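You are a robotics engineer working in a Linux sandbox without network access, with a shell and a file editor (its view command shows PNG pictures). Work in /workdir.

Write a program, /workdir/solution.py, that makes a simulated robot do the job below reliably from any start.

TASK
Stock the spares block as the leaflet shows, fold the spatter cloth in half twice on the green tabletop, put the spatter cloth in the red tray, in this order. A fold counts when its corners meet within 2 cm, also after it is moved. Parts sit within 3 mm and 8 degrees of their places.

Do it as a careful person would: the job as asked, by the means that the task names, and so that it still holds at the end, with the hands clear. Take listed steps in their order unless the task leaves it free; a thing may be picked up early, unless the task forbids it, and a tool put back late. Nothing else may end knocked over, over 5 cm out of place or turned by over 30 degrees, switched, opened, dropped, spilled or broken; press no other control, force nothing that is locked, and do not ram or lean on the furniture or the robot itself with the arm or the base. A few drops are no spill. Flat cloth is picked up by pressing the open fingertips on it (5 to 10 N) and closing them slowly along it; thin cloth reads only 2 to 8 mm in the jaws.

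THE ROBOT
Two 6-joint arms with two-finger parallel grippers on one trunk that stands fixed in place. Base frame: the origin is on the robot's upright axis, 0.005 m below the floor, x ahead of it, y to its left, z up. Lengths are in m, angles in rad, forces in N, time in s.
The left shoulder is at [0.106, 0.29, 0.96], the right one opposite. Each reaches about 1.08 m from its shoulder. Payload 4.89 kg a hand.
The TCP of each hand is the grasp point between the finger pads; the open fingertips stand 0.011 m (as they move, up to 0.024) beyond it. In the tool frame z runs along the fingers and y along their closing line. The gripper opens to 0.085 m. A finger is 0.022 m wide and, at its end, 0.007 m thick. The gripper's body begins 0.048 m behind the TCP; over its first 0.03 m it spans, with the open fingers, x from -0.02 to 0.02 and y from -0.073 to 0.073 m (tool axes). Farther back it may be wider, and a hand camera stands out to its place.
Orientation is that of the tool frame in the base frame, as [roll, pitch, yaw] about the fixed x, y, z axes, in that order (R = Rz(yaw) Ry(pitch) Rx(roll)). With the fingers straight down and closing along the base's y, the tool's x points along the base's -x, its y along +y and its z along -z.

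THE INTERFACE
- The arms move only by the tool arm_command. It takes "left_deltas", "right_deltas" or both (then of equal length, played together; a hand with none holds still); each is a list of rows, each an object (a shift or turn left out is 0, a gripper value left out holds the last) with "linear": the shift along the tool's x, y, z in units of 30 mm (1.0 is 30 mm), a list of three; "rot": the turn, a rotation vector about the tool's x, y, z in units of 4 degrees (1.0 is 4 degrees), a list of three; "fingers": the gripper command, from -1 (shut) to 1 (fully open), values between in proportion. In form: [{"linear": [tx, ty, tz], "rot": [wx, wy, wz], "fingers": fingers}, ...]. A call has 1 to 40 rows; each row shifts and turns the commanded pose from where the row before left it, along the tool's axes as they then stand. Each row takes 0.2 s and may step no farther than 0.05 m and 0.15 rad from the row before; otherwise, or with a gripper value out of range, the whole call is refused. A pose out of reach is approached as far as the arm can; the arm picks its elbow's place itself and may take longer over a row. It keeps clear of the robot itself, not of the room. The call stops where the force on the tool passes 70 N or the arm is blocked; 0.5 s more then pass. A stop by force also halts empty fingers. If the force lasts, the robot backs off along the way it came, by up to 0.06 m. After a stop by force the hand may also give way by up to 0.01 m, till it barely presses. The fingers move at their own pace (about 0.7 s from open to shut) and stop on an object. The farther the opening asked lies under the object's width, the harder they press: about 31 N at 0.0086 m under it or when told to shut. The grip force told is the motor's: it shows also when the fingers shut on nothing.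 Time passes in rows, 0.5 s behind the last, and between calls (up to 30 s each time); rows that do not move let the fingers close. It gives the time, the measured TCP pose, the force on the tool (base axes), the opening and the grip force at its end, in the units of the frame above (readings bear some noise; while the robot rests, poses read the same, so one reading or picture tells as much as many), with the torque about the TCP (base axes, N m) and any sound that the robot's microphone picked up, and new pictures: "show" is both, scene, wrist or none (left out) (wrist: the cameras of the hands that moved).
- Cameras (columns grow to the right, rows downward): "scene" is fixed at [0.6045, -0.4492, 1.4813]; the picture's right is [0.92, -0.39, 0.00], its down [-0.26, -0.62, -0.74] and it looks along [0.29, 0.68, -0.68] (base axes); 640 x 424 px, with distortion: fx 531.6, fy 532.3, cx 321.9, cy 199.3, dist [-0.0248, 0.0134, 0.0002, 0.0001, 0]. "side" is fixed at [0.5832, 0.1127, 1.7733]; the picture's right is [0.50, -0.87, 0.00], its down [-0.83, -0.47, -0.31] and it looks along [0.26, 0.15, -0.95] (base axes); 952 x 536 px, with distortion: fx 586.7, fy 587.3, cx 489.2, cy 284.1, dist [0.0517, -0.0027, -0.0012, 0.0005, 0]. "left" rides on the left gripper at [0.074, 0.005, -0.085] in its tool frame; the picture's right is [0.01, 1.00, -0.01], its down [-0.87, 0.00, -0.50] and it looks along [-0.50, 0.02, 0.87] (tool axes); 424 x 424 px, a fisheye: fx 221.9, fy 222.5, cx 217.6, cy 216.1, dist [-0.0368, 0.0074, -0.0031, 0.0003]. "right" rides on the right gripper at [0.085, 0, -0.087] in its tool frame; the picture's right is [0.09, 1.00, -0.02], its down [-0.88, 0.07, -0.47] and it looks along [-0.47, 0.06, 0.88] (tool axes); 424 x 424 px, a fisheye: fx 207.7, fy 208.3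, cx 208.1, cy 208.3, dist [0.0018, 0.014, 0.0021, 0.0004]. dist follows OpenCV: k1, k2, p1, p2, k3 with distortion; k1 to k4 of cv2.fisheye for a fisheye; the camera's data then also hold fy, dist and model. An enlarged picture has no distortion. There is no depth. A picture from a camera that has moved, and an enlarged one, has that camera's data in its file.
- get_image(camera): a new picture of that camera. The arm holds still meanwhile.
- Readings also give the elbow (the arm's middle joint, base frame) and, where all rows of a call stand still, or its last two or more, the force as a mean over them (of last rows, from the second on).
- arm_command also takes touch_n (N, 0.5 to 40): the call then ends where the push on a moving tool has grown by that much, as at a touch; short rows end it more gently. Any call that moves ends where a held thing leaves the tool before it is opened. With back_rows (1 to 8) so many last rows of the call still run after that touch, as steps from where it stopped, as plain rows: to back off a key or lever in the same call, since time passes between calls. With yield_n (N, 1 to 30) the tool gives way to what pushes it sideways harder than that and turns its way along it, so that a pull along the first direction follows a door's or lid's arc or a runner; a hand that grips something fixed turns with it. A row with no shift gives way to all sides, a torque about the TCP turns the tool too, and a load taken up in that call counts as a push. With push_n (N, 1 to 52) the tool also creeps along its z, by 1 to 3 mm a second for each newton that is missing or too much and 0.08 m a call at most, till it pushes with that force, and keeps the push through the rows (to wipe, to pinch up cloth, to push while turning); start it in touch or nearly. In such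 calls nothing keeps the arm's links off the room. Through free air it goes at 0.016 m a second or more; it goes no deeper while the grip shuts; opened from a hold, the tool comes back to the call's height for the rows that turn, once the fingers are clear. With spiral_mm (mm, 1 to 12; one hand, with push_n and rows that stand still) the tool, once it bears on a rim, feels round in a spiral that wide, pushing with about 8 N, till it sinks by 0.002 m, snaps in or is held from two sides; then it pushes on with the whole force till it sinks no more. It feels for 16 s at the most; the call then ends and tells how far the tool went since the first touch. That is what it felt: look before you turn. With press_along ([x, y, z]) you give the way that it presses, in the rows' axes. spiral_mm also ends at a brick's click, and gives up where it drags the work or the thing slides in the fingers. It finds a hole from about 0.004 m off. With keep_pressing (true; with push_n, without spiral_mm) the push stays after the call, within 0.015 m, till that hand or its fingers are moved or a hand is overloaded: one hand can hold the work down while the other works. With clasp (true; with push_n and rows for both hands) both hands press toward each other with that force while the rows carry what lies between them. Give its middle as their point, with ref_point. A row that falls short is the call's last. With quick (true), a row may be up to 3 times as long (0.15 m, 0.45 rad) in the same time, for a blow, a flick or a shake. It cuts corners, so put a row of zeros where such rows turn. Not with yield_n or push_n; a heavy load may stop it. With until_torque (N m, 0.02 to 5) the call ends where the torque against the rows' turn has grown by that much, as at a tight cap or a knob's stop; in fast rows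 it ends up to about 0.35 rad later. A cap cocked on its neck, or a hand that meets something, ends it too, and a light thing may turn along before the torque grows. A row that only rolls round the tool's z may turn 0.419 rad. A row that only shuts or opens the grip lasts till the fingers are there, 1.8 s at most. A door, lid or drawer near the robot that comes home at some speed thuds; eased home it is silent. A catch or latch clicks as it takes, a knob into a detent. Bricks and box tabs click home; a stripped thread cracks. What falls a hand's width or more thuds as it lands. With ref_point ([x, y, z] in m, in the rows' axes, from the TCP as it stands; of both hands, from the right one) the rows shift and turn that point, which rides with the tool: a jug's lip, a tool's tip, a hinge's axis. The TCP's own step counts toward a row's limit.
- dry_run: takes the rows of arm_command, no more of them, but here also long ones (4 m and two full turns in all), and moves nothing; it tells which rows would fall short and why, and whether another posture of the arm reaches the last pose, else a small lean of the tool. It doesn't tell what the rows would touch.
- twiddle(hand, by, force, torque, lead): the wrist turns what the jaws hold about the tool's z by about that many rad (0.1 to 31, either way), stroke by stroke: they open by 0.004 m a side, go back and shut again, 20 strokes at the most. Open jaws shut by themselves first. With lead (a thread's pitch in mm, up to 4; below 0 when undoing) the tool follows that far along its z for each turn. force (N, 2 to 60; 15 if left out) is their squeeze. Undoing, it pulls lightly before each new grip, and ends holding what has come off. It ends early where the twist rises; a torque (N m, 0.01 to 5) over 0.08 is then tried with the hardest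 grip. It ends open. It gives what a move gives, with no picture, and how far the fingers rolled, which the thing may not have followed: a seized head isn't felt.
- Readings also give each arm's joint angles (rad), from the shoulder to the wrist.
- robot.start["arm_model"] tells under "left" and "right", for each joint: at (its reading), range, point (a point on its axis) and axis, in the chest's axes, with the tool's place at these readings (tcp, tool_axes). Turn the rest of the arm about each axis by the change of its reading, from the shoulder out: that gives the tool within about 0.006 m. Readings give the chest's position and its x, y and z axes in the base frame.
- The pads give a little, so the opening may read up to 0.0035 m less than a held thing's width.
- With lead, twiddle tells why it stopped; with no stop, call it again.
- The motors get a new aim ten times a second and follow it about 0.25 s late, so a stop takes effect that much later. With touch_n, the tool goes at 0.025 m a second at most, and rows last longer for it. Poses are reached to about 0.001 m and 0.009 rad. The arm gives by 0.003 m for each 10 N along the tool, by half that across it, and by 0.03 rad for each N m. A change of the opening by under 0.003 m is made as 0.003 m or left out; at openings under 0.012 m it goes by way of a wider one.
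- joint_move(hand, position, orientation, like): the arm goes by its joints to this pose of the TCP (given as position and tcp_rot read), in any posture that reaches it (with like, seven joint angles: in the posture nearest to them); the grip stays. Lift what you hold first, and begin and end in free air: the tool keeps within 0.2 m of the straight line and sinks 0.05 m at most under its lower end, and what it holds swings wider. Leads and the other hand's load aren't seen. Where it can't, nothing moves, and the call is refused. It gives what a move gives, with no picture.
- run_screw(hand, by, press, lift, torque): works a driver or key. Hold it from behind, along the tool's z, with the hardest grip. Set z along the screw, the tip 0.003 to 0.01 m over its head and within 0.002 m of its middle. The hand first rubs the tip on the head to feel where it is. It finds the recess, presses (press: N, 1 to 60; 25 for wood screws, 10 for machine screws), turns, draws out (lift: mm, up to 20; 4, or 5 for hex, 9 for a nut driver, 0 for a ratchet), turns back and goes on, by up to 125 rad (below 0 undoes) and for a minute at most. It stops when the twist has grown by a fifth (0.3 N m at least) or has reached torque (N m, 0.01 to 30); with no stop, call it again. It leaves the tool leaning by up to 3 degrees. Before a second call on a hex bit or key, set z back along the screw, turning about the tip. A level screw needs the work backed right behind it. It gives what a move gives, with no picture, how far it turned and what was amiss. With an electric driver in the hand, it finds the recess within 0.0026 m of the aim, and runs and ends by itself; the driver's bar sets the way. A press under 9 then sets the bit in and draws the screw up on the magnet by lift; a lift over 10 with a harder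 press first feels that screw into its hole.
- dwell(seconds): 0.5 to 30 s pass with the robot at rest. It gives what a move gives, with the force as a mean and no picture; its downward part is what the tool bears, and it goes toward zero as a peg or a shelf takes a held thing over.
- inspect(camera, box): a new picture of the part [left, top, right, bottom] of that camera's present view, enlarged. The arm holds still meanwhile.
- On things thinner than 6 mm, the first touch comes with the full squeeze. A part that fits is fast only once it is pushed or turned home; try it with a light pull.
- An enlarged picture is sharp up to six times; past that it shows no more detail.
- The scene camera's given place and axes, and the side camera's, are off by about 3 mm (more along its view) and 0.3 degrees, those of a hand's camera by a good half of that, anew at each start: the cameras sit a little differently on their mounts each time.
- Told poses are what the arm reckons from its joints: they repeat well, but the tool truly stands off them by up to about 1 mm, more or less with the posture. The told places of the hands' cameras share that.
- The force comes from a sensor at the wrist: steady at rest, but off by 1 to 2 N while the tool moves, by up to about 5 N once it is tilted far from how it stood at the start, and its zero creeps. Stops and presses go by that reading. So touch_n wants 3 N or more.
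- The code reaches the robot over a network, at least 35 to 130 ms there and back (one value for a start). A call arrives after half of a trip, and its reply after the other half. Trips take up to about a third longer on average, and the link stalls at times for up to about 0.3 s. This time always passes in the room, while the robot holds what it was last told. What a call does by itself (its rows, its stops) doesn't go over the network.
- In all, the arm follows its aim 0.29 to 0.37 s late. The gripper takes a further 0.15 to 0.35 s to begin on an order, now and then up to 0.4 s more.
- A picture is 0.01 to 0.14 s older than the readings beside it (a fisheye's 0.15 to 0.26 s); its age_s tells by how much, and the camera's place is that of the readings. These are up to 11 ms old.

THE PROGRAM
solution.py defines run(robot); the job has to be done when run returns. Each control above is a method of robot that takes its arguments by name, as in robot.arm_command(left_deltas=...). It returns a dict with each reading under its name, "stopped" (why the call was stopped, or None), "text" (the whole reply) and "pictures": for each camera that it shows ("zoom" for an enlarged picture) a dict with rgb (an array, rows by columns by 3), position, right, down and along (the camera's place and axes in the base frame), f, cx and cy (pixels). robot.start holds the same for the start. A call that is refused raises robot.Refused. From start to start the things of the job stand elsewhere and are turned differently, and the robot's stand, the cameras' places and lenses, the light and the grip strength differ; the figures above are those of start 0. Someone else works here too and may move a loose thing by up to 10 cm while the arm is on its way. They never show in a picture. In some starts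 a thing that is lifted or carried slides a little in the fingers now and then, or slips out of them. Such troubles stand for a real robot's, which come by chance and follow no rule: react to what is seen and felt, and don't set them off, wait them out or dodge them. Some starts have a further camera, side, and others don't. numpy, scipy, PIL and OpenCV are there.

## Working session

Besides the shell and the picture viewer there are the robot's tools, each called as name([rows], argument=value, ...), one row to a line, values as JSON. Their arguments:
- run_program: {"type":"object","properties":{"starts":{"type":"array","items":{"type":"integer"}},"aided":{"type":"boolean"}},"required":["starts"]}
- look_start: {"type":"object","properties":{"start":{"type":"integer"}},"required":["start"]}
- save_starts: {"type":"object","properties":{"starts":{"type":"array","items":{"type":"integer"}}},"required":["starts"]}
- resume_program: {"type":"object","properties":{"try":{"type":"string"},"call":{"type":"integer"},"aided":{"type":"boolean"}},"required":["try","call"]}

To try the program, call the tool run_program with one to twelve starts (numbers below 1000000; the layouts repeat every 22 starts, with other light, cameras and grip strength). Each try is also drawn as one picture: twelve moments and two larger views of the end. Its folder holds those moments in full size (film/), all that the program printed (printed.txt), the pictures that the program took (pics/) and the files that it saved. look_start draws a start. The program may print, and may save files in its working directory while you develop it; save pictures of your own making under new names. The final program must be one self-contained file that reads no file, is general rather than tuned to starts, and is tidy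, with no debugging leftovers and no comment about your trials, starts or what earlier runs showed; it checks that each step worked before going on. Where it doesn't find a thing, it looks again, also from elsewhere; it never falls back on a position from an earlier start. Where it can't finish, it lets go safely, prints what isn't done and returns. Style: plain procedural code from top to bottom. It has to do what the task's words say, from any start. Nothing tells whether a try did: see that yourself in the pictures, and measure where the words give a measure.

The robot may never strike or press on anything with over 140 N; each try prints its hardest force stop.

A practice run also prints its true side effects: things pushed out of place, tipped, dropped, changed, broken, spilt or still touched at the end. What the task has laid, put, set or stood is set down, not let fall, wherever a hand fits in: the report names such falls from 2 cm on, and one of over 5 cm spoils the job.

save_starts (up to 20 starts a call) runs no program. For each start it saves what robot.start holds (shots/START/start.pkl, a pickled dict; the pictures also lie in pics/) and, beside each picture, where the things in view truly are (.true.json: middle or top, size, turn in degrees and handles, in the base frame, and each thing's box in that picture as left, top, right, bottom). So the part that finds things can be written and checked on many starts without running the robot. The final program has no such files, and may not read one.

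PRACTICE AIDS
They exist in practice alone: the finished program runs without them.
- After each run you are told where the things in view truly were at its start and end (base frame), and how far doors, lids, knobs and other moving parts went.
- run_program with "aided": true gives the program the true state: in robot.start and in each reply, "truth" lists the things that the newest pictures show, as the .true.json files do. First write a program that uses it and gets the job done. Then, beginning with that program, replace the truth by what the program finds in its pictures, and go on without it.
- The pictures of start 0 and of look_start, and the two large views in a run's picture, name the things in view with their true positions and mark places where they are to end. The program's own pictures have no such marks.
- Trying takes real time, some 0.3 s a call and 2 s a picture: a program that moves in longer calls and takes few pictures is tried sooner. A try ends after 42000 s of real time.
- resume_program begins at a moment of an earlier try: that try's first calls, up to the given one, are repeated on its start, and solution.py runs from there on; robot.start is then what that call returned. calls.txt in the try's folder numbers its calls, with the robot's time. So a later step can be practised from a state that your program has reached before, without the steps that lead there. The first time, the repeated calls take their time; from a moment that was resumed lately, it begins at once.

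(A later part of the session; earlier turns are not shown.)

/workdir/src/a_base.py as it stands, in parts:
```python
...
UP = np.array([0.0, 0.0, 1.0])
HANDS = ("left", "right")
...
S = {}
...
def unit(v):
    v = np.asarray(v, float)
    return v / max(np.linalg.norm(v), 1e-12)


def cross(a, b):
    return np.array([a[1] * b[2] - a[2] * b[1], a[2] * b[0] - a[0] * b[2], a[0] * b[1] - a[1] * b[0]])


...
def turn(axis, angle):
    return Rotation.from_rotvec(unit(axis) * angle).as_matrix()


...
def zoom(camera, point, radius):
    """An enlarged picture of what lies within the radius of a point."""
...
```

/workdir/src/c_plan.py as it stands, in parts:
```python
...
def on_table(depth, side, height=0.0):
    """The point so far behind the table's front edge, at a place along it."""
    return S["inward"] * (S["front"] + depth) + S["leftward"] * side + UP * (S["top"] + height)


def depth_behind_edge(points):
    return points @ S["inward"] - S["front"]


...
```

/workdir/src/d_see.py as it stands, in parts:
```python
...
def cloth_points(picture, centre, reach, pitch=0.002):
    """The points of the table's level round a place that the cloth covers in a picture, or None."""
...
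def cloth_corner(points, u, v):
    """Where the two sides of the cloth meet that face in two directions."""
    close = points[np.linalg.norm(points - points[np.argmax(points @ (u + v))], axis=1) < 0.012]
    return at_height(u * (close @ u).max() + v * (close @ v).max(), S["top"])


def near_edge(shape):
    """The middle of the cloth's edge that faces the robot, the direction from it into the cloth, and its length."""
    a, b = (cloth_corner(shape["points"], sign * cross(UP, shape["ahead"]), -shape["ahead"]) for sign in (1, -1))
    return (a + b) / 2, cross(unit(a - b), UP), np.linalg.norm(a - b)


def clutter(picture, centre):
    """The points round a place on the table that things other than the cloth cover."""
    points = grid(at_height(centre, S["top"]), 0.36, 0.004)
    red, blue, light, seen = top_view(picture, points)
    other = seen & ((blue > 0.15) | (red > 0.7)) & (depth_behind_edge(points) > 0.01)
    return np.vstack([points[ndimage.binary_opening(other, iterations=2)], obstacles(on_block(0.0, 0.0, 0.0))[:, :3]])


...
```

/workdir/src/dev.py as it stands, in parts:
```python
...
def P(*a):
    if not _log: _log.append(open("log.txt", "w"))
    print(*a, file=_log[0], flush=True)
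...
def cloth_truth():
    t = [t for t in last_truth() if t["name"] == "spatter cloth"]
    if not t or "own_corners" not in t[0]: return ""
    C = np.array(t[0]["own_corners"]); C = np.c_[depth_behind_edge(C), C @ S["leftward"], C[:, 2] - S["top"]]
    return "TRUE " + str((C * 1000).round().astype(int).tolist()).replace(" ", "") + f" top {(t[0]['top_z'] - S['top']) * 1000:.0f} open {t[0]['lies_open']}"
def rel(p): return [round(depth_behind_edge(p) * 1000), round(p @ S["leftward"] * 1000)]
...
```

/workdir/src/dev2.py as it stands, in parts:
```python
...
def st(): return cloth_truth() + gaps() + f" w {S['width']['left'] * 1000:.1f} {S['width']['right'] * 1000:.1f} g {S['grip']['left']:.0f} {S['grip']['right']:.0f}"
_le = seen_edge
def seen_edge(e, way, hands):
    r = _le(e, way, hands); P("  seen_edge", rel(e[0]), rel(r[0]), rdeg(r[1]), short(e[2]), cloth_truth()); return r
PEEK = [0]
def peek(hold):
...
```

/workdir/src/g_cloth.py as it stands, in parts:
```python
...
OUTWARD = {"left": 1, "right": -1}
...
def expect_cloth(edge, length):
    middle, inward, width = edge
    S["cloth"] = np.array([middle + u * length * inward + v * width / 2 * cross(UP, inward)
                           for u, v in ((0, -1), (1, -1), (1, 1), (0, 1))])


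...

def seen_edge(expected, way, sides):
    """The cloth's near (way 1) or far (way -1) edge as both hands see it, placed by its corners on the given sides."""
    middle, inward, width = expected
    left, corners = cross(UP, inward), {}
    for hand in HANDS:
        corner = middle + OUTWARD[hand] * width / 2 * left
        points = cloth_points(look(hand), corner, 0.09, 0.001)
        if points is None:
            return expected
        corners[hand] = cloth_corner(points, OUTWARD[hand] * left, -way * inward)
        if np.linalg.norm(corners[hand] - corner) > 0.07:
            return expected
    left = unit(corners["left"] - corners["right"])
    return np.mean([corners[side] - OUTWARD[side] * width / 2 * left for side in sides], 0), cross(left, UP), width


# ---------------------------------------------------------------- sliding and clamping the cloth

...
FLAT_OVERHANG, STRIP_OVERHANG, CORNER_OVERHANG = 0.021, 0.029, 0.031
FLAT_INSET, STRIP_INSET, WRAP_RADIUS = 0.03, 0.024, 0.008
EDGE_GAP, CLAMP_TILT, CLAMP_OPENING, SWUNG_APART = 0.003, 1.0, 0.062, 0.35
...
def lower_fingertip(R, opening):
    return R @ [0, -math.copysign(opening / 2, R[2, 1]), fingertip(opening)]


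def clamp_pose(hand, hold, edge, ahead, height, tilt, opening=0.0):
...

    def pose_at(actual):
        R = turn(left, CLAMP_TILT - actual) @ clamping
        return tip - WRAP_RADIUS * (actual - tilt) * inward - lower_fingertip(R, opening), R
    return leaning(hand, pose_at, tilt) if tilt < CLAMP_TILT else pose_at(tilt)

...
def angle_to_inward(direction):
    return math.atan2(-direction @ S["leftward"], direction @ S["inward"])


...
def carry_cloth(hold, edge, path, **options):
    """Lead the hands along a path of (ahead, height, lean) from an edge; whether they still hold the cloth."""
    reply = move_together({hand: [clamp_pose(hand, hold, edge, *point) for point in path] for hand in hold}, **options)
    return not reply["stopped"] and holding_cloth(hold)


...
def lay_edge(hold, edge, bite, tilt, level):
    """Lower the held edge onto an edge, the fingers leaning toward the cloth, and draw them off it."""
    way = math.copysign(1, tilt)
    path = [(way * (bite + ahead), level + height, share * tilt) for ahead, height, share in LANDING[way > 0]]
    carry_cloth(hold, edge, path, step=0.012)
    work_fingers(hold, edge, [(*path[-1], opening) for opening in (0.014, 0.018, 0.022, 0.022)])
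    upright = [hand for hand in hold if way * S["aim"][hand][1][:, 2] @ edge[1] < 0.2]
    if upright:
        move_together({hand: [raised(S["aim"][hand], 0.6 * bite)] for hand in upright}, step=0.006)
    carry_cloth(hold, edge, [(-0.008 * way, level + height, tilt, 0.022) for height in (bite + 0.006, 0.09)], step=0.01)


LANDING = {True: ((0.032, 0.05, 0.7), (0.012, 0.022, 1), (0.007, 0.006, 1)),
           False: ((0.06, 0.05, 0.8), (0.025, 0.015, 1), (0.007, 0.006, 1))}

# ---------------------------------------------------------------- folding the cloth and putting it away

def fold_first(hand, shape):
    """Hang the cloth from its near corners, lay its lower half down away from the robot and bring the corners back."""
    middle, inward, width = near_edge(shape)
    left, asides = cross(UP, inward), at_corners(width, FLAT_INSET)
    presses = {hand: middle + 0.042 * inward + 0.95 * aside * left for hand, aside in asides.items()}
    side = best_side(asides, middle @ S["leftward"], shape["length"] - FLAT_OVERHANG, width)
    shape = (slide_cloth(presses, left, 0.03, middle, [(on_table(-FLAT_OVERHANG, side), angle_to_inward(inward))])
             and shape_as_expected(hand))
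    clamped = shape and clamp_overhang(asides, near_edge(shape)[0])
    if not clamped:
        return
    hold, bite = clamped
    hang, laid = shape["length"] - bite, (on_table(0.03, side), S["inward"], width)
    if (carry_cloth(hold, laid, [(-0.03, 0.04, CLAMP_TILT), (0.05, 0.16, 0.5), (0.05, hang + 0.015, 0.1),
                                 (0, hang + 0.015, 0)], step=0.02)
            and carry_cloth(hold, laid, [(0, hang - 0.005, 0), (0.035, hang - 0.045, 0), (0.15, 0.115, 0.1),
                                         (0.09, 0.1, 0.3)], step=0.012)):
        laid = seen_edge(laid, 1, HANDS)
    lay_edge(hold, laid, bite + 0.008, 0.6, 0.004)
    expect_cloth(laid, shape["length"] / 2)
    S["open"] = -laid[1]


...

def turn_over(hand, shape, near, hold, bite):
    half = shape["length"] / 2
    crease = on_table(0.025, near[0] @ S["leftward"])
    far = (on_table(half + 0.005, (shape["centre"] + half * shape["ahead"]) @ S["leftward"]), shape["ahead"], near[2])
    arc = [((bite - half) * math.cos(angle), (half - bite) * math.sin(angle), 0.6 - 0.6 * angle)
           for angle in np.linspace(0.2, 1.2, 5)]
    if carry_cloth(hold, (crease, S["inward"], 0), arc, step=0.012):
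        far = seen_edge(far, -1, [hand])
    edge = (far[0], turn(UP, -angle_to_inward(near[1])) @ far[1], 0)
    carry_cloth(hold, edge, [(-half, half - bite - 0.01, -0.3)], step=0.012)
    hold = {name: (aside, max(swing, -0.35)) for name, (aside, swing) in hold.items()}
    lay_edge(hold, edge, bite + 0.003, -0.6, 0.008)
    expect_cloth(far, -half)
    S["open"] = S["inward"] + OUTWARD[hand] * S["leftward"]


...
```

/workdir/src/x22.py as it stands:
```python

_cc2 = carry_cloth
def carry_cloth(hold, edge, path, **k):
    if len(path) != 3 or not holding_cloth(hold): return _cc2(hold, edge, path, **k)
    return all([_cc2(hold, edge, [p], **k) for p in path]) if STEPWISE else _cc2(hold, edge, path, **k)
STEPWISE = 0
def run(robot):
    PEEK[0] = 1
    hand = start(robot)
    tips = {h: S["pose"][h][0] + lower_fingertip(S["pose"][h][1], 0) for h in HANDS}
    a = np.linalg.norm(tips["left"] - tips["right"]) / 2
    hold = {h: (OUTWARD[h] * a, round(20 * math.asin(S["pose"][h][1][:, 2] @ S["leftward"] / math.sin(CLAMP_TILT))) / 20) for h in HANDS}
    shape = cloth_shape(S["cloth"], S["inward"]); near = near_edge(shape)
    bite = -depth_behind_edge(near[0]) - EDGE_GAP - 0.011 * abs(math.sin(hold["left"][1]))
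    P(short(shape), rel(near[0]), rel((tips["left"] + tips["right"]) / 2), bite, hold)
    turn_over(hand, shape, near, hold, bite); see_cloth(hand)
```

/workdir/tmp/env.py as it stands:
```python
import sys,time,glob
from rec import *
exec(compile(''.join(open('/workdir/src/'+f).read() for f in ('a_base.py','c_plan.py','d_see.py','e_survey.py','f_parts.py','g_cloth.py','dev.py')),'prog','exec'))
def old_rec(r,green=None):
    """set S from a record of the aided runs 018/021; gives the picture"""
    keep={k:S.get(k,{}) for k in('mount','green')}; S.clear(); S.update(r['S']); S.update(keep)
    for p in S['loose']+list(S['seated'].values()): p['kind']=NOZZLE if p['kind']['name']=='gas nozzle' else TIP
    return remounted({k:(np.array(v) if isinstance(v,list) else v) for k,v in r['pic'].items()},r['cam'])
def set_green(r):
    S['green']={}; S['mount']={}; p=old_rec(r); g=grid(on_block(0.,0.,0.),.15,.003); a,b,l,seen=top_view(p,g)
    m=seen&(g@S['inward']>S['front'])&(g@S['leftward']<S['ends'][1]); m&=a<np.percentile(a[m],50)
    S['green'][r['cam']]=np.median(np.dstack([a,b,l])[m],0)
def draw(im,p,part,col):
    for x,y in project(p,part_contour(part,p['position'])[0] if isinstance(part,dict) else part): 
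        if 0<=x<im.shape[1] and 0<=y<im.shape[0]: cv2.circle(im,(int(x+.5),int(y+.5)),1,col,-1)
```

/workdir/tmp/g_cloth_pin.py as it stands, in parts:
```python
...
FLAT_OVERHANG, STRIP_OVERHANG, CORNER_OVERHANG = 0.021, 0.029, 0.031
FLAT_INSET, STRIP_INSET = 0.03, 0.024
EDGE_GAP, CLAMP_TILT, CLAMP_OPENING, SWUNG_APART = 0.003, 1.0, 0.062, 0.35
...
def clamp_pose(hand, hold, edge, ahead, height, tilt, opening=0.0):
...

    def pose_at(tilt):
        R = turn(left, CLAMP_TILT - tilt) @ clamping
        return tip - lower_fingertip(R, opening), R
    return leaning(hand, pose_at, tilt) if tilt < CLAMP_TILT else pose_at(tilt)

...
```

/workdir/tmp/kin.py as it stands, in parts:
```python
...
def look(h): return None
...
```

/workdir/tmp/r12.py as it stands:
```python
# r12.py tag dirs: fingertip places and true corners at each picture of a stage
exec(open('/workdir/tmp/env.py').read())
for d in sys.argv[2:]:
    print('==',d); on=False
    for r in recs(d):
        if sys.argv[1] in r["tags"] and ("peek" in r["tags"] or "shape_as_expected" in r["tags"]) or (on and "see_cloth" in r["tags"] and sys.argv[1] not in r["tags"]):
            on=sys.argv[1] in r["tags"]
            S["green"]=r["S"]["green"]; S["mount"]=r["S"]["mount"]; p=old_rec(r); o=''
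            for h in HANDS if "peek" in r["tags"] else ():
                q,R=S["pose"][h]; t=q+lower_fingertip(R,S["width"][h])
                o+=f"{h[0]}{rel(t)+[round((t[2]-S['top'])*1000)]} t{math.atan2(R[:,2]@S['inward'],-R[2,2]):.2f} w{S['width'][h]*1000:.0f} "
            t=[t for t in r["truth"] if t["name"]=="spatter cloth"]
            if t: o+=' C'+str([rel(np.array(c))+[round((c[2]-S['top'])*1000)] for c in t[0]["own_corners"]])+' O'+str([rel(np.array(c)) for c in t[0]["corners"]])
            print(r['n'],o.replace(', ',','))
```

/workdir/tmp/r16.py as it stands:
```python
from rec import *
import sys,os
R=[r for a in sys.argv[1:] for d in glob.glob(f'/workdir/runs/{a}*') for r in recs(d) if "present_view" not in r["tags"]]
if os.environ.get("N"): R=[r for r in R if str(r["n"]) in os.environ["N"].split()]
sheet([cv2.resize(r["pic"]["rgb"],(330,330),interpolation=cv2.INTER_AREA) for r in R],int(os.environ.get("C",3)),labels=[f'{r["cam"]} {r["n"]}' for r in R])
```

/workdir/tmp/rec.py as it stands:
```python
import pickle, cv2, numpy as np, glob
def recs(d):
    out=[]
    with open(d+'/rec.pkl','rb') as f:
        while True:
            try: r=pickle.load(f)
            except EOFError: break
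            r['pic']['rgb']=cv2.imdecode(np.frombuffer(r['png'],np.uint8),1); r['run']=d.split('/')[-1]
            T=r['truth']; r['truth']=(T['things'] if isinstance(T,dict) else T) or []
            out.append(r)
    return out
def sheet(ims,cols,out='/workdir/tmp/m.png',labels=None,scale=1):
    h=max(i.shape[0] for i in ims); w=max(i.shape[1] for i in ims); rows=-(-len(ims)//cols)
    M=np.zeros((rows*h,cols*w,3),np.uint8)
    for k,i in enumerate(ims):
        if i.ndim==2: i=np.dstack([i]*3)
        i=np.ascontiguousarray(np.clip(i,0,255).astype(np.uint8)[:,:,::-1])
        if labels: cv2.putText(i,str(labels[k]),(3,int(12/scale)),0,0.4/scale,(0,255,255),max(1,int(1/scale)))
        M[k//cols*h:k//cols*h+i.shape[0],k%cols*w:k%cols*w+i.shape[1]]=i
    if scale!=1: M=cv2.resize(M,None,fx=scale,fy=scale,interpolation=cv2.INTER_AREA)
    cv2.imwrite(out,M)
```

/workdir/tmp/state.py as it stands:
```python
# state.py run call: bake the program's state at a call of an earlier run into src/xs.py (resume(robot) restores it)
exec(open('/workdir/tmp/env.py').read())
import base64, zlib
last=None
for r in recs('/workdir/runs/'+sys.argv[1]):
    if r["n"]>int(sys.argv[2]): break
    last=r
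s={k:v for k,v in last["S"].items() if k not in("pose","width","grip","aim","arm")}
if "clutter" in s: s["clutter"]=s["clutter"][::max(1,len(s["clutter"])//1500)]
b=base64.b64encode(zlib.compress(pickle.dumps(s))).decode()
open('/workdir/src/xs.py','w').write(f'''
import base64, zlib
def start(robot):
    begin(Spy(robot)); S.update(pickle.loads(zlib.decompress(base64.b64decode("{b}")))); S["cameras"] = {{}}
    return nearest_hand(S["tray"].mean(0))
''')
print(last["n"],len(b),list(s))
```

View /workdir/tmp/m.png

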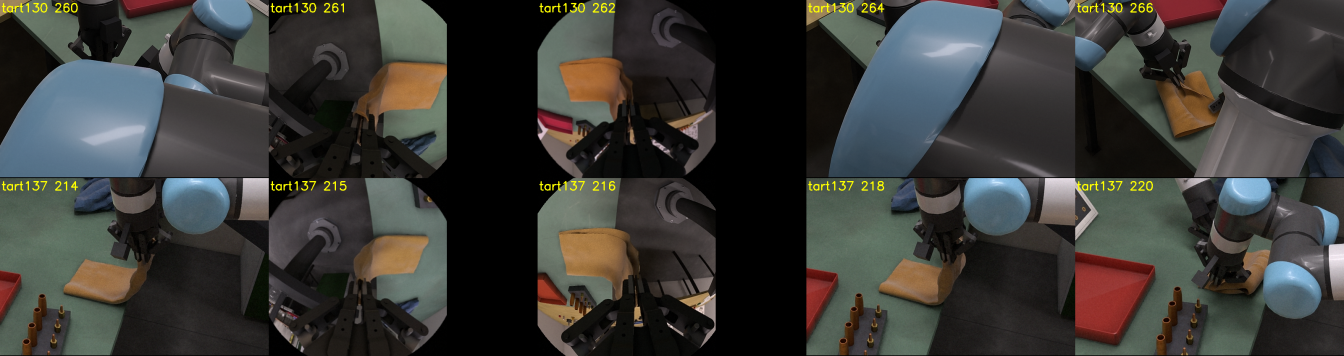

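```bash
cd /workdir; python - <<'E'
p='/workdir/src/g_cloth.py'; s=open(p).read()
a=s.index('def seen_edge'); b=s.index('# ---------------------------------------------------------------- sliding and clamping')
s=s[:a]+'''def seen_corner(hand, expected, facing):
    """The corner on a hand's side of the cloth's edge that faces in a direction, as that hand sees it."""
    points = cloth_points(look(hand), expected, 0.09, 0.001)
    corner = expected if points is None else cloth_corner(points, OUTWARD[hand] * S["leftward"], facing)
    return corner if np.linalg.norm(corner - expected) < 0.07 else expected


'''+s[b:]
s=s.replace('''        laid = seen_edge(laid, 1, HANDS)
''','''        laid = edge_between(*(seen_corner(name, on_table(0.03, side + OUTWARD[name] * width / 2), -S["inward"])
                              for name in HANDS))
''')
a=s.index('def turn_over'); b=s.index('    S["open"] = S["inward"] + OUTWARD[hand]')
s=s[:a]+'''def turn_over(hand, shape, near, hold, bite):
    half, side, outward = shape["length"] / 2, near[0] @ S["leftward"], OUTWARD[hand] * (near[2] / 2 - 0.003)
    corner = on_table(half, side + outward)
    arc = [((bite - half) * math.cos(angle), (half - bite) * math.sin(angle), 0.6 - 0.6 * angle)
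           for angle in np.linspace(0.2, 1.2, 5)]
    if carry_cloth(hold, (on_table(0.025, side), S["inward"], 0), arc, step=0.012):
        corner = seen_corner(hand, corner, S["inward"])
    crease = on_table(depth_behind_edge(corner) - half, side)
    way = unit(corner - crease - outward * S["leftward"])
    far = (corner - outward * cross(UP, way), way, near[2])
    carry_cloth(hold, (crease, S["inward"], 0), [(0, half - bite - 0.005, -0.3)], step=0.012)
    hold = {name: (aside, max(swing, -SWUNG_APART)) for name, (aside, swing) in hold.items()}
    lay_edge(hold, far, bite + 0.003, -0.6, 0.008)
'''+s[b:]
open(p,'w').write(s)
p='/workdir/src/d_see.py'; s=open(p).read()
a=s.index('def near_edge'); b=s.index('def clutter')
s=s[:a]+'''def edge_between(left, right):
    """The middle of the cloth's edge between two corners, the direction from it away from the robot, and its length."""
    return (left + right) / 2, cross(unit(left - right), UP), np.linalg.norm(left - right)


def near_edge(shape):
    return edge_between(*(cloth_corner(shape["points"], sign * cross(UP, shape["ahead"]), -shape["ahead"]) for sign in (1, -1)))


'''+s[b:]
open(p,'w').write(s)
p='/workdir/src/dev2.py'; s=open(p).read()
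a=s.index('_le = seen_edge'); b=s.index('PEEK = [0]')
s=s[:a]+'''_le = seen_corner
def seen_corner(h, e, f):
    r = _le(h, e, f); P("  seen_corner", h, rel(e), rel(r), cloth_truth()); return r
'''+s[b:]
open(p,'w').write(s)
E
sed -i 's/^STEPWISE = 0/STEPWISE = 1/' src/x22.py
cd tmp; python state.py 053_start130 260 >/dev/null; cd ..; ./mk dev2 xs x22; cat src/e_survey.py
```

```text
# ---------------------------------------------------------------- looking the work over

def require(condition, trouble):
    if not condition:
        raise RuntimeError(trouble)


def nearest_hand(point):
    return min(HANDS, key=lambda hand: np.linalg.norm(point - S["arm"][hand]["shoulder"]))


def view_pose(hand, point, distance, roll=0.0):
    """Fingers toward a point from a distance, leaning no more than the reach asks."""
    outward = point - S["arm"][hand]["shoulder"]
    for tilt in np.arange(0, 1.0, 0.05):
        z = lean(outward, tilt)
        pose = point - distance * z, rolled(hand, point - distance * z, z, roll)
        if reaches(hand, *pose):
            break
    return pose


def rest_pose(hand, azimuth=0.0):
    p = at_height(S["arm"][hand]["shoulder"] + 0.4 * heading(azimuth), S["top"] + 0.38)
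    return p, tool_frame(-UP, heading(azimuth + math.pi / 2))


def go_high(poses):
    """Bring hands up and then across to poses high above the table; a hand without a pose goes to rest."""
    routes = {}
    for hand in HANDS:
        (p, R), goal = S["aim"][hand], poses.get(hand, rest_pose(hand))
        if not arrived(hand, goal, 0.03):
            z = max(p[2], goal[0][2])
            while z > p[2] and not reaches(hand, at_height(p, z), R):
                z -= 0.02
            routes[hand] = [(at_height(p, max(z, p[2])), R), goal]
    if routes:
        move_together(routes)


def locate_tray(pictures):
    sightings = [find_tray(picture, np.array([0.7, 0.0]), 1.0) for picture in pictures]
    S["tray"] = max(sightings, key=lambda sighting: sighting[0])[1]
    return S["tray"] is not None


def find_workplace():
    """Find the red tray, looking round if need be, and from there the table."""
    found = locate_tray(S["cameras"].values())
    for azimuth in (0.0, 0.7, -0.7, None):
        for nearer in (0.18, 0.3) if found else ():
            middle = S["tray"].mean(0)
            hand = nearest_hand(middle)
            spot = middle - nearer * unit(at_height(middle - S["arm"][hand]["shoulder"], 0))
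            go_high({hand: view_pose(hand, spot, 0.36)})
            picture = look(hand)
            S["green"] = {}
            measure_green(picture, middle)
            if find_table(picture) and depth_behind_edge(middle) > 0.05:
                return hand
        require(azimuth is not None, "the red tray on the green tabletop was not found")
        go_high({hand: rest_pose(hand, azimuth) for hand in HANDS})
        S["green"] = {}
        found = locate_tray([look(camera) for camera in S["cameras"]])


def overlook(hand, attempt=0):
    """From high above, note where the table's edge, the tray, the cloth and the block are; whether all were seen."""
    side, roll = ((-0.04, 0.0), (-0.14, 0.6), (0.04, -0.6))[attempt % 3]
    spot = on_table(0.14, S["tray"].mean(0) @ S["leftward"] + side)
    go_high({hand: view_pose(hand, spot, 0.34, roll)})
    picture = look(hand)
    measure_green(picture, spot)
    find_table(picture)
    area, corners = find_tray(picture, S["tray"].mean(0), 0.35)
    if area > 0.02:
        S["tray"] = corners
    cloth = cloth_points(picture, spot, 0.7, 0.003)
    if cloth is not None:
        S["cloth"] = hull(cloth)
    for place in find_block(picture, spot):
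        close = zoom(hand, at_height(place, S["top"] + BLOCK_HEIGHT), 0.12)
        if search_block(close, [place], 0.0 if S["mount"] else 0.06):
            for kind in KINDS:
                for index in range(4):
                    check_seat(close, kind, index)
            return S["cloth"] is not None
    return False


def find_work(hand):
    require(any(overlook(hand, attempt) for attempt in range(3)), "the spares block or the cloth was not found")


def missing(kind):
    return [index for index in range(4) if (kind["name"], index) not in S["seated"]]


def gather_parts(hand):
    """From the high view, search round the block till all loose parts are seen clearly or nothing is left to search."""
    block, outline, found = on_block(0.0, 0.0, 0.0), block_outline(), []
    for depth, side in ((0.14, 0.0), (0.14, -0.19), (0.36, -0.19), (0.36, 0.02), (0.14, -0.42), (0.14, 0.16)):
        centre = on_table(depth, min(block @ S["leftward"], S["ends"][1] - 0.12) + side)
        picture = zoom(hand, centre, 0.17)
        found += [part for part in find_parts(picture, centre, 0.2, S["top"]) if depth_in(outline, part["foot"]) < 0]
        if depth_in(outline, centre) > -0.1:
            found += [part for part in find_parts(picture, block, 0.11, S["top"] + BLOCK_HEIGHT * S["scale"])
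                      if depth_in(outline, along_part(part, 0.022)) > 0]
        S["loose"] = []
        for part in sorted(found, key=lambda part: -part["support"]):
            waist = along_part(part, 0.022)
            if (depth_behind_edge(waist) > -0.005 and waist @ S["leftward"] < S["ends"][1] + 0.12
                    and sum(other["kind"] is part["kind"] for other in S["loose"]) < len(missing(part["kind"]))
                    and all(np.linalg.norm(cross(along_part(other, 0.022) - waist, unit(picture["position"] - waist)))
                            > 0.009 for other in S["loose"])):
                S["loose"].append(part)
        if sum(part["support"] > 0.45 for part in S["loose"]) + len(S["seated"]) == 8:
            break


def touch_table(hand):
    """The table's height as the fingertips feel it at a free place."""
    for _, point in free_places(None, on_block(0.0, 0.0, 0.0)):
        p, R = tip_pose(point, view_pose(hand, point, fingertip(0))[1], 0)
        if pose_cost(hand, (p, R), 0, obstacles(point)) < 1.5 and go(hand, route_to(hand, raised((p, R), 0.016)), opening=0):
            touched = move(hand, [raised((p, R), -0.014)], step=0.002, touch_n=4)["stopped"]
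            error = (S["pose"][hand][0] - p)[2]
            move(hand, [raised((p, R), 0.07)])
            if touched and abs(error) < 0.012:
                return S["top"] + error
    raise RuntimeError("the tabletop could not be felt")


def solve_sightings(sightings, top, doubt):
    """The block's middle, its scale and the errors of the camera's mount that best suit sightings of the block."""
    rows = [np.diag([0, 0, 1 / doubt, 0] + [1 / 0.002] * 3 + [1 / 0.003] * 3)]
    values = [rows[0][2] * top]
    for picture, middle, scale in sightings:
        ray, axes = middle - picture["position"], camera_axes(picture)
        rows.append(np.column_stack([np.eye(3), -ray / scale, -axes, -np.cross(axes.T, ray).T]) / 0.0003)
        values.append(picture["position"] / 0.0003)
    rows, values = np.vstack(rows), np.concatenate(values)
    solution = np.linalg.lstsq(rows, values, rcond=None)[0]
    return solution, np.abs(rows @ solution - values).max()


def sight_block(hand):
    """Sightings (picture, middle, scale) of the block from all round that agree with each other, or None."""
    sightings = []
    for distance, roll in ((0.24, -1.4), (0.13, -1.4), (0.13, 0.0), (0.13, 1.4)):
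        middle = on_block(0.0, 0.0, 0.03)
        move(hand, [view_pose(hand, middle, distance, roll)])
        picture = zoom(hand, middle, 0.1)
        if not (update_block(picture, (0.006, 0.006, 0.02, 0.04), 0.5)
                or search_block(picture, find_block(picture, middle), 0.06)):
            return None
        sightings.append((picture, on_block(0.0, 0.0, 0.0), S["scale"]))
        solution, misfit = solve_sightings(sightings, S["top"], 0.03)
        if misfit > 6:
            return None
        S.update(block=(*solution[:2], S["block"][2]), top=solution[2], scale=solution[3])
    return sightings


def calibrate(hand):
    """Measure the table's height, the block's scale and how the hand's camera sits on its mount."""
    for _ in range(3):
        sightings = sight_block(hand)
        find_work(hand)
        if sightings:
            break
    require(sightings, "the spares block could not be measured")
    S["mount"][hand] = np.split(solve_sightings(sightings, S["top"], 0.03)[0][4:], 2)
    gather_parts(hand)
    top = touch_table(hand)
    solution = solve_sightings(sightings, top, 0.0005)[0]
    S["mount"][hand] = np.split(solution[4:], 2)
    for part in S["loose"]:
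        part["foot"] = part["foot"] + (top - S["top"]) * UP
    S.update(top=top, scale=solution[3])


def survey(hand, attempt):
    """Look the work over anew; gives the hand that is nearest to the block."""
    if not overlook(hand, attempt):
        find_work(hand)
    if hand != nearest_hand(on_block(0.0, 0.0, 0.0)):
        hand = nearest_hand(on_block(0.0, 0.0, 0.0))
        find_work(hand)
    if hand in S["mount"]:
        gather_parts(hand)
    else:
        calibrate(hand)
    return hand
```

resume_program(try="053_start130", call=258, aided=true)

```text
start 130: the program ran to its end; ended at 549 s after 17 calls; force stops 0; side effects: none; picture: runs/054_start130/film.png
truly, at the start (base frame, m): spares block middle [0.898, -0.146, 0.767], turned -116.0 degrees; gas nozzle middle [0.838, -0.044, 0.769], turned -120.0 degrees; contact tip middle [0.76, -0.191, 0.75], turned 43.0 degrees; gas nozzle middle [0.816, -0.138, 0.769], turned -116.0 degrees; contact tip middle [0.744, -0.296, 0.75], turned 49.0 degrees; gas nozzle middle [0.736, -0.144, 0.769], turned 33.0 degrees; contact tip middle [0.82, -0.242, 0.75], turned 49.0 degrees; gas nozzle middle [0.999, -0.095, 0.769], turned 75.0 degrees; contact tip middle [0.743, -0.239, 0.75], turned 36.0 degrees; spatter cloth middle [0.676, -0.446, 0.746], its own corners [[0.66, -0.245, 0.746], [0.473, -0.451, 0.747], [0.701, -0.636, 0.746], [0.863, -0.451, 0.746]], 96% lying open; green tabletop top [0.538, -0.833, 0.745], turned -132.0 degrees; red tray top [1.004, -0.313, 0.749], turned -156.0 degrees; blue work t-shirt middle [0.382, -0.733, 0.767], its own corners (two of the hem, then the upper outer ends) [[0.57, -0.636, 0.746], [0.419, -0.688, 0.746], [0.445, -0.835, 0.757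], [0.523, -0.69, 0.761]], the middle of its top edge [0.284, -0.862, 0.786], 23% lying open; water bottle middle [0.847, 0.201, 0.881], turned 61.0 degrees
truly, at the end (base frame, m): spares block middle [0.895, -0.143, 0.767], turned -114.0 degrees; gas nozzle middle [0.905, -0.169, 0.791], turned -76.0 degrees; contact tip middle [0.885, -0.118, 0.777], turned 60.0 degrees; gas nozzle middle [0.921, -0.134, 0.791], turned -42.0 degrees; contact tip middle [0.853, -0.189, 0.777], turned 106.0 degrees; gas nozzle middle [0.889, -0.205, 0.791], turned 82.0 degrees; contact tip middle [0.901, -0.082, 0.777], turned 45.0 degrees; gas nozzle middle [0.937, -0.098, 0.791], turned 96.0 degrees; contact tip middle [0.869, -0.153, 0.777], turned 90.0 degrees; spatter cloth middle [0.645, -0.34, 0.753], its own corners [[0.628, -0.423, 0.75], [0.619, -0.429, 0.75], [0.615, -0.43, 0.748], [0.606, -0.42, 0.75]], 26% lying open; green tabletop top [0.538, -0.833, 0.745], turned -132.0 degrees; red tray top [1.004, -0.313, 0.749], turned -156.0 degrees; red tray middle [1.004, -0.313, 0.763], turned -156.0 degrees
```

```bash
cd /workdir/tmp; python r12.py turn_over ../runs/054* | cut -c1-175; grep seen_c ../runs/054*/log.txt | cut -c1-60;  N="3 4 8 10 12 17" python r16.py 054
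```

```text
== ../runs/054_start130
2 l[-20,226,118] t-0.16 w3 r[-20,131,118] t-0.15 w3  C[[-17,117,140],[142,113,7],[141,110,5],[-18,112,135]] O[[-20,103],[141,110],[147,251],[-18,248]]
3 l[-20,226,118] t-0.16 w3 r[-20,131,118] t-0.15 w3  C[[-17,117,140],[142,113,7],[141,110,5],[-18,112,135]] O[[-20,103],[141,110],[147,251],[-18,248]]
6 l[1,226,124] t-0.08 w3 r[3,130,124] t-0.33 w3  C[[10,115,145],[142,113,7],[140,109,5],[8,111,140]] O[[-9,102],[140,109],[148,252],[3,247]]
8 l[60,226,57] t0.08 w3 r[68,131,57] t-0.51 w3  C[[79,117,76],[140,113,7],[139,110,5],[77,111,72]] O[[139,110],[150,251],[18,259],[-2,107]]
10 l[94,226,23] t0.23 w3 r[103,131,22] t-0.63 w3  C[[116,118,40],[136,107,6],[134,104,5],[113,112,36]] O[[134,104],[162,246],[45,269],[2,123]]
12 l[112,227,17] t0.28 w3 r[120,131,13] t-0.64 w3  C[[133,118,32],[139,104,5],[137,101,2],[130,113,27]] O[[137,101],[171,237],[72,268],[13,126]]
17  C[[139,110,6],[137,99,6],[134,96,4],[121,97,6]] O[[134,96],[179,231],[68,274],[4,135]]
  seen_corner right [144, 108] [146, 109] TRUE [[-17,117,140
```

View /workdir/tmp/m.png

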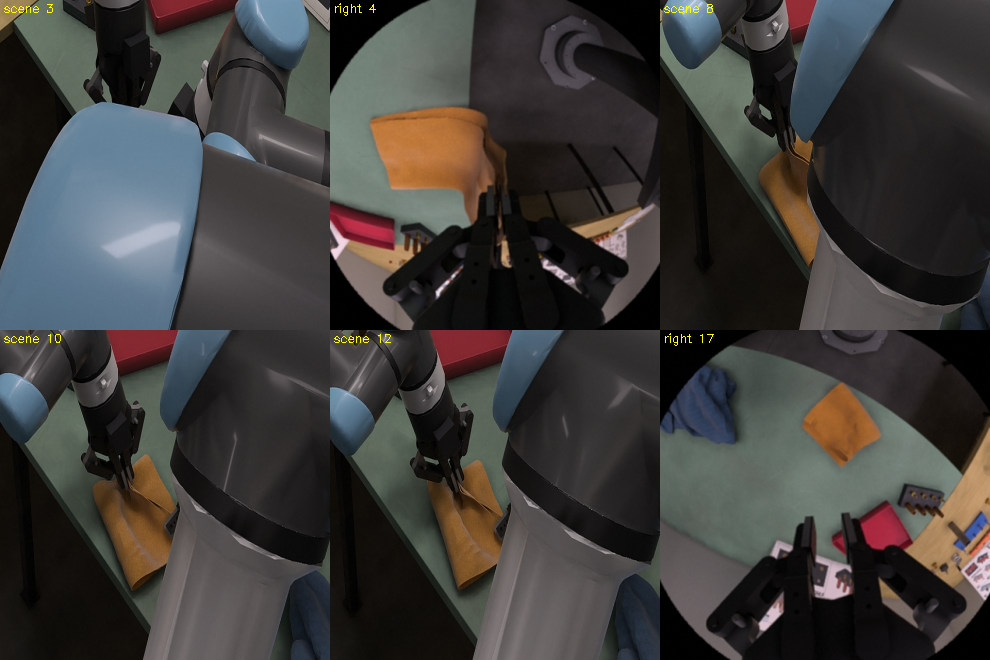

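```bash
cd /workdir; cat > src/x23.py <<'E'

def peek(hold):
    for h in CAMS:
        p = S["pose"][h][0] + lower_fingertip(S["pose"][h][1], 0)
        zoom(h, (p + on_table(0.04, p @ S["leftward"])) / 2, 0.11)
CAMS = ["left"]
E
./mk dev2 xs x22 x23
```

```text
(no output)
```

resume_program(try="053_start130", call=258, aided=true)

```text
start 130: the program ran to its end; ended at 549 s after 17 calls; force stops 0; side effects: none; picture: runs/055_start130/film.png
truly, at the start (base frame, m): spares block middle [0.898, -0.146, 0.767], turned -116.0 degrees; gas nozzle middle [0.838, -0.044, 0.769], turned -120.0 degrees; contact tip middle [0.76, -0.191, 0.75], turned 43.0 degrees; gas nozzle middle [0.816, -0.138, 0.769], turned -116.0 degrees; contact tip middle [0.744, -0.296, 0.75], turned 49.0 degrees; gas nozzle middle [0.736, -0.144, 0.769], turned 33.0 degrees; contact tip middle [0.82, -0.242, 0.75], turned 49.0 degrees; gas nozzle middle [0.999, -0.095, 0.769], turned 75.0 degrees; contact tip middle [0.743, -0.239, 0.75], turned 36.0 degrees; spatter cloth middle [0.676, -0.446, 0.746], its own corners [[0.66, -0.245, 0.746], [0.473, -0.451, 0.747], [0.701, -0.636, 0.746], [0.863, -0.451, 0.746]], 96% lying open; green tabletop top [0.538, -0.833, 0.745], turned -132.0 degrees; red tray top [1.004, -0.313, 0.749], turned -156.0 degrees; blue work t-shirt middle [0.382, -0.733, 0.767], its own corners (two of the hem, then the upper outer ends) [[0.57, -0.636, 0.746], [0.419, -0.688, 0.746], [0.445, -0.835, 0.757], [0.523, -0.69, 0.761]], the middle of its top edge [0.284, -0.862, 0.786], 23% lying open; water bottle middle [0.847, 0.201, 0.881], turned 61.0 degrees
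truly, at the end (base frame, m): spares block middle [0.895, -0.143, 0.767], turned -114.0 degrees; gas nozzle middle [0.905, -0.169, 0.791], turned -76.0 degrees; contact tip middle [0.885, -0.118, 0.777], turned 60.0 degrees; gas nozzle middle [0.921, -0.134, 0.791], turned -42.0 degrees; contact tip middle [0.853, -0.189, 0.777], turned 106.0 degrees; gas nozzle middle [0.889, -0.205, 0.791], turned 82.0 degrees; contact tip middle [0.901, -0.082, 0.777], turned 45.0 degrees; gas nozzle middle [0.937, -0.098, 0.791], turned 96.0 degrees; contact tip middle [0.869, -0.153, 0.777], turned 90.0 degrees; spatter cloth middle [0.645, -0.34, 0.752], its own corners [[0.631, -0.423, 0.75], [0.621, -0.43, 0.75], [0.616, -0.43, 0.748], [0.612, -0.421, 0.75]], 26% lying open; green tabletop top [0.538, -0.833, 0.745], turned -132.0 degrees; red tray top [1.004, -0.313, 0.749], turned -156.0 degrees; red tray middle [1.004, -0.313, 0.763], turned -156.0 degrees
```

```bash
cd /workdir/tmp; python r12.py turn_over ../runs/055* | tail -3 | cut -c1-175; python r16.py 055
```

```text
10 l[95,225,23] t0.21 w3 r[103,130,22] t-0.63 w3  C[[116,117,40],[136,106,7],[133,102,5],[113,110,36]] O[[133,102],[161,243],[45,269],[1,122]]
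12 l[112,225,16] t0.32 w3 r[121,130,13] t-0.63 w3  C[[135,117,32],[140,102,5],[137,99,2],[131,110,27]] O[[137,99],[174,228],[73,266],[13,125]]
17  C[[141,112,6],[139,100,6],[135,97,4],[126,101,6]] O[[135,97],[181,226],[65,273],[6,132]]
```

View /workdir/tmp/m.png

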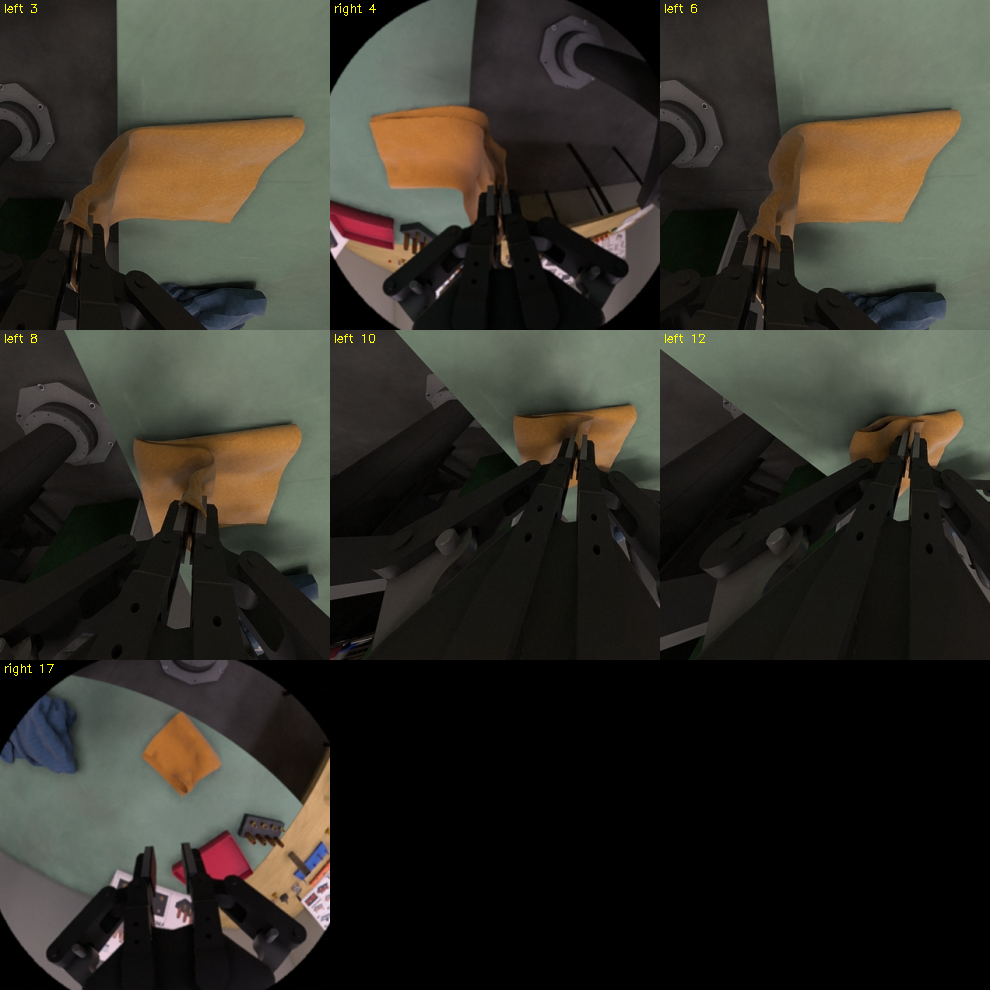

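```bash
cd /workdir; python - <<'E'
p='/workdir/src/g_cloth.py'; s=open(p).read()
s=s.replace('''    def pose_at(actual):
        R = turn(left, CLAMP_TILT - actual) @ clamping
        return tip - WRAP_RADIUS * (actual - tilt) * inward - lower_fingertip(R, opening), R
''','''    def pose_at(tilt):
        R = turn(left, CLAMP_TILT - tilt) @ clamping
        return tip - lower_fingertip(R, opening), R
''')
s=s.replace("FLAT_INSET, STRIP_INSET, WRAP_RADIUS = 0.03, 0.024, 0.008","FLAT_INSET, STRIP_INSET = 0.03, 0.024")
a=s.index('LANDING = {'); b=s.index('# ---------------------------------------------------------------- folding the cloth')
s=s[:a]+s[b:]
s=s.replace(''' for ahead, height, share in LANDING[way > 0]]''','''
            for ahead, height, share in ((0.034, 0.05, 0.7), (0.012, 0.022, 1), (0.006, 0.006, 1))]''')
a=s.index('def seen_corner'); b=s.index('# ---------------------------------------------------------------- sliding and clamping')
s=s[:a]+'''def seen_corners(edge, facing):
    """The corners of an edge of the cloth that faces in a direction, each as the hand on its side sees it."""
    corners = {}
    for hand in HANDS:
        expected = edge[0] + OUTWARD[hand] * edge[2] / 2 * S["leftward"]
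        points = cloth_points(look(hand), expected, 0.09, 0.001)
        corner = expected if points is None else cloth_corner(points, OUTWARD[hand] * S["leftward"], facing)
        corners[hand] = corner if np.linalg.norm(corner - expected) < 0.07 else expected
    return corners


'''+s[b:]
s=s.replace('''        laid = edge_between(*(seen_corner(name, on_table(0.03, side + OUTWARD[name] * width / 2), -S["inward"])
                              for name in HANDS))
''','''        laid = edge_between(**seen_corners(laid, -S["inward"]))
''')
a=s.index('def turn_over'); b=s.index('    S["open"] = S["inward"] + OUTWARD[hand]')
s=s[:a]+'''def turn_over(hand, shape, near, hold, bite):
    half, side = shape["length"] / 2, near[0] @ S["leftward"]
    arc = [((bite - half) * math.cos(angle), (half - bite) * math.sin(angle), 0.6 - 0.6 * angle)
           for angle in np.linspace(0.2, 1.1, 5)]
    carry_cloth(hold, (on_table(0.025, side), S["inward"], 0), arc, step=0.012)
    corners = seen_corners((on_table(half, side), S["inward"], near[2]), S["inward"])
    carry_cloth(hold, (on_table(depth_behind_edge(corners[hand]), side), S["inward"], 0),
                [(0.005 - half, half - bite - 0.012, -0.3)], step=0.012)
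    way = turn(UP, -angle_to_inward(near[1])) @ edge_between(**corners)[1]
    far = (corners[hand] + (0.03 * way @ S["leftward"] - OUTWARD[hand] * (near[2] / 2 - 0.003)) * cross(UP, way), way, near[2])
    hold = {name: (aside, max(swing, -SWUNG_APART)) for name, (aside, swing) in hold.items()}
    lay_edge(hold, far, bite + 0.003, -0.6, 0.008)
    expect_cloth(far, -half)
'''+s[b:]
open(p,'w').write(s)
p='/workdir/src/dev2.py'; s=open(p).read()
a=s.index('_le = seen_corner'); b=s.index('PEEK = [0]')
s=s[:a]+'''_le = seen_corners
def seen_corners(e, f):
    r = _le(e, f); P("  seen_corners", rel(e[0]), [rel(c) for c in r.values()], cloth_truth()); return r
'''+s[b:]
open(p,'w').write(s)
E
./mk dev2 xs x22 x23
```

```text
(no output)
```

resume_program(try="053_start130", call=258, aided=true)

```text
start 130: the program ran to its end; ended at 548 s after 18 calls; force stops 0; side effects: none; picture: runs/056_start130/film.png
truly, at the start (base frame, m): spares block middle [0.898, -0.146, 0.767], turned -116.0 degrees; gas nozzle middle [0.838, -0.044, 0.769], turned -120.0 degrees; contact tip middle [0.76, -0.191, 0.75], turned 43.0 degrees; gas nozzle middle [0.816, -0.138, 0.769], turned -116.0 degrees; contact tip middle [0.744, -0.296, 0.75], turned 49.0 degrees; gas nozzle middle [0.736, -0.144, 0.769], turned 33.0 degrees; contact tip middle [0.82, -0.242, 0.75], turned 49.0 degrees; gas nozzle middle [0.999, -0.095, 0.769], turned 75.0 degrees; contact tip middle [0.743, -0.239, 0.75], turned 36.0 degrees; spatter cloth middle [0.676, -0.446, 0.746], its own corners [[0.66, -0.245, 0.746], [0.473, -0.451, 0.747], [0.701, -0.636, 0.746], [0.863, -0.451, 0.746]], 96% lying open; green tabletop top [0.538, -0.833, 0.745], turned -132.0 degrees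; red tray top [1.004, -0.313, 0.749], turned -156.0 degrees; blue work t-shirt middle [0.382, -0.733, 0.767], its own corners (two of the hem, then the upper outer ends) [[0.57, -0.636, 0.746], [0.419, -0.688, 0.746], [0.445, -0.835, 0.757], [0.523, -0.69, 0.761]], the middle of its top edge [0.284, -0.862, 0.786], 23% lying open; water bottle middle [0.847, 0.201, 0.881], turned 61.0 degrees
truly, at the end (base frame, m): spares block middle [0.895, -0.143, 0.767], turned -114.0 degrees; gas nozzle middle [0.905, -0.169, 0.791], turned -76.0 degrees; contact tip middle [0.885, -0.118, 0.777], turned 60.0 degrees; gas nozzle middle [0.921, -0.134, 0.791], turned -42.0 degrees; contact tip middle [0.853, -0.189, 0.777], turned 106.0 degrees; gas nozzle middle [0.889, -0.205, 0.791], turned 82.0 degrees; contact tip middle [0.901, -0.082, 0.777], turned 45.0 degrees; gas nozzle middle [0.937, -0.098, 0.791], turned 96.0 degrees; contact tip middle [0.869, -0.153, 0.777], turned 90.0 degrees; spatter cloth middle [0.661, -0.35, 0.752], its own corners [[0.634, -0.438, 0.746], [0.622, -0.424, 0.747], [0.619, -0.425, 0.746], [0.612, -0.437, 0.746]], 27% lying open; green tabletop top [0.538, -0.833, 0.745], turned -132.0 degrees; red tray top [1.004, -0.313, 0.749], turned -156.0 degrees; red tray middle [1.004, -0.313, 0.763], turned -156.0 degrees
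```

```bash
cd /workdir/tmp; python r12.py turn_over ../runs/056* | cut -c1-175; N="7 9 11 13 18 19" C=5 python r16.py 056
```

```text
== ../runs/056_start130
2 l[-31,226,113] t-0.09 w3 r[-32,131,113] t-0.09 w3  C[[-30,117,136],[141,113,6],[140,109,5],[-30,112,130]] O[[-32,105],[140,109],[147,250],[-31,246]]
3 l[-31,226,113] t-0.09 w3 r[-32,131,113] t-0.09 w3  C[[-30,117,136],[141,113,6],[140,109,5],[-30,112,130]] O[[-32,105],[140,109],[147,250],[-31,246]]
7 l[8,226,117] t-0.09 w3 r[8,130,117] t-0.33 w3  C[[15,116,138],[140,112,6],[140,109,5],[14,111,133]] O[[140,109],[148,250],[6,248],[-11,103]]
9 l[102,228,58] t0.28 w3 r[96,133,57] t-0.43 w3  C[[105,118,77],[133,102,7],[131,100,5],[103,113,72]] O[[131,100],[178,233],[64,271],[8,129]]
11 l[125,227,30] t0.35 w3 r[118,131,28] t-0.61 w3  C[[130,117,47],[130,101,7],[128,98,5],[127,112,42]] O[[128,98],[187,227],[83,275],[17,138]]
13 l[131,226,17] t0.40 w3 r[124,131,12] t-0.61 w3  C[[135,117,31],[136,107,4],[135,104,3],[132,112,26]] O[[135,104],[183,228],[96,278],[25,142]]
18  C[[154,103,2],[135,105,3],[134,102,2],[137,89,2]] O[[137,89],[209,211],[97,280],[20,146]]
```

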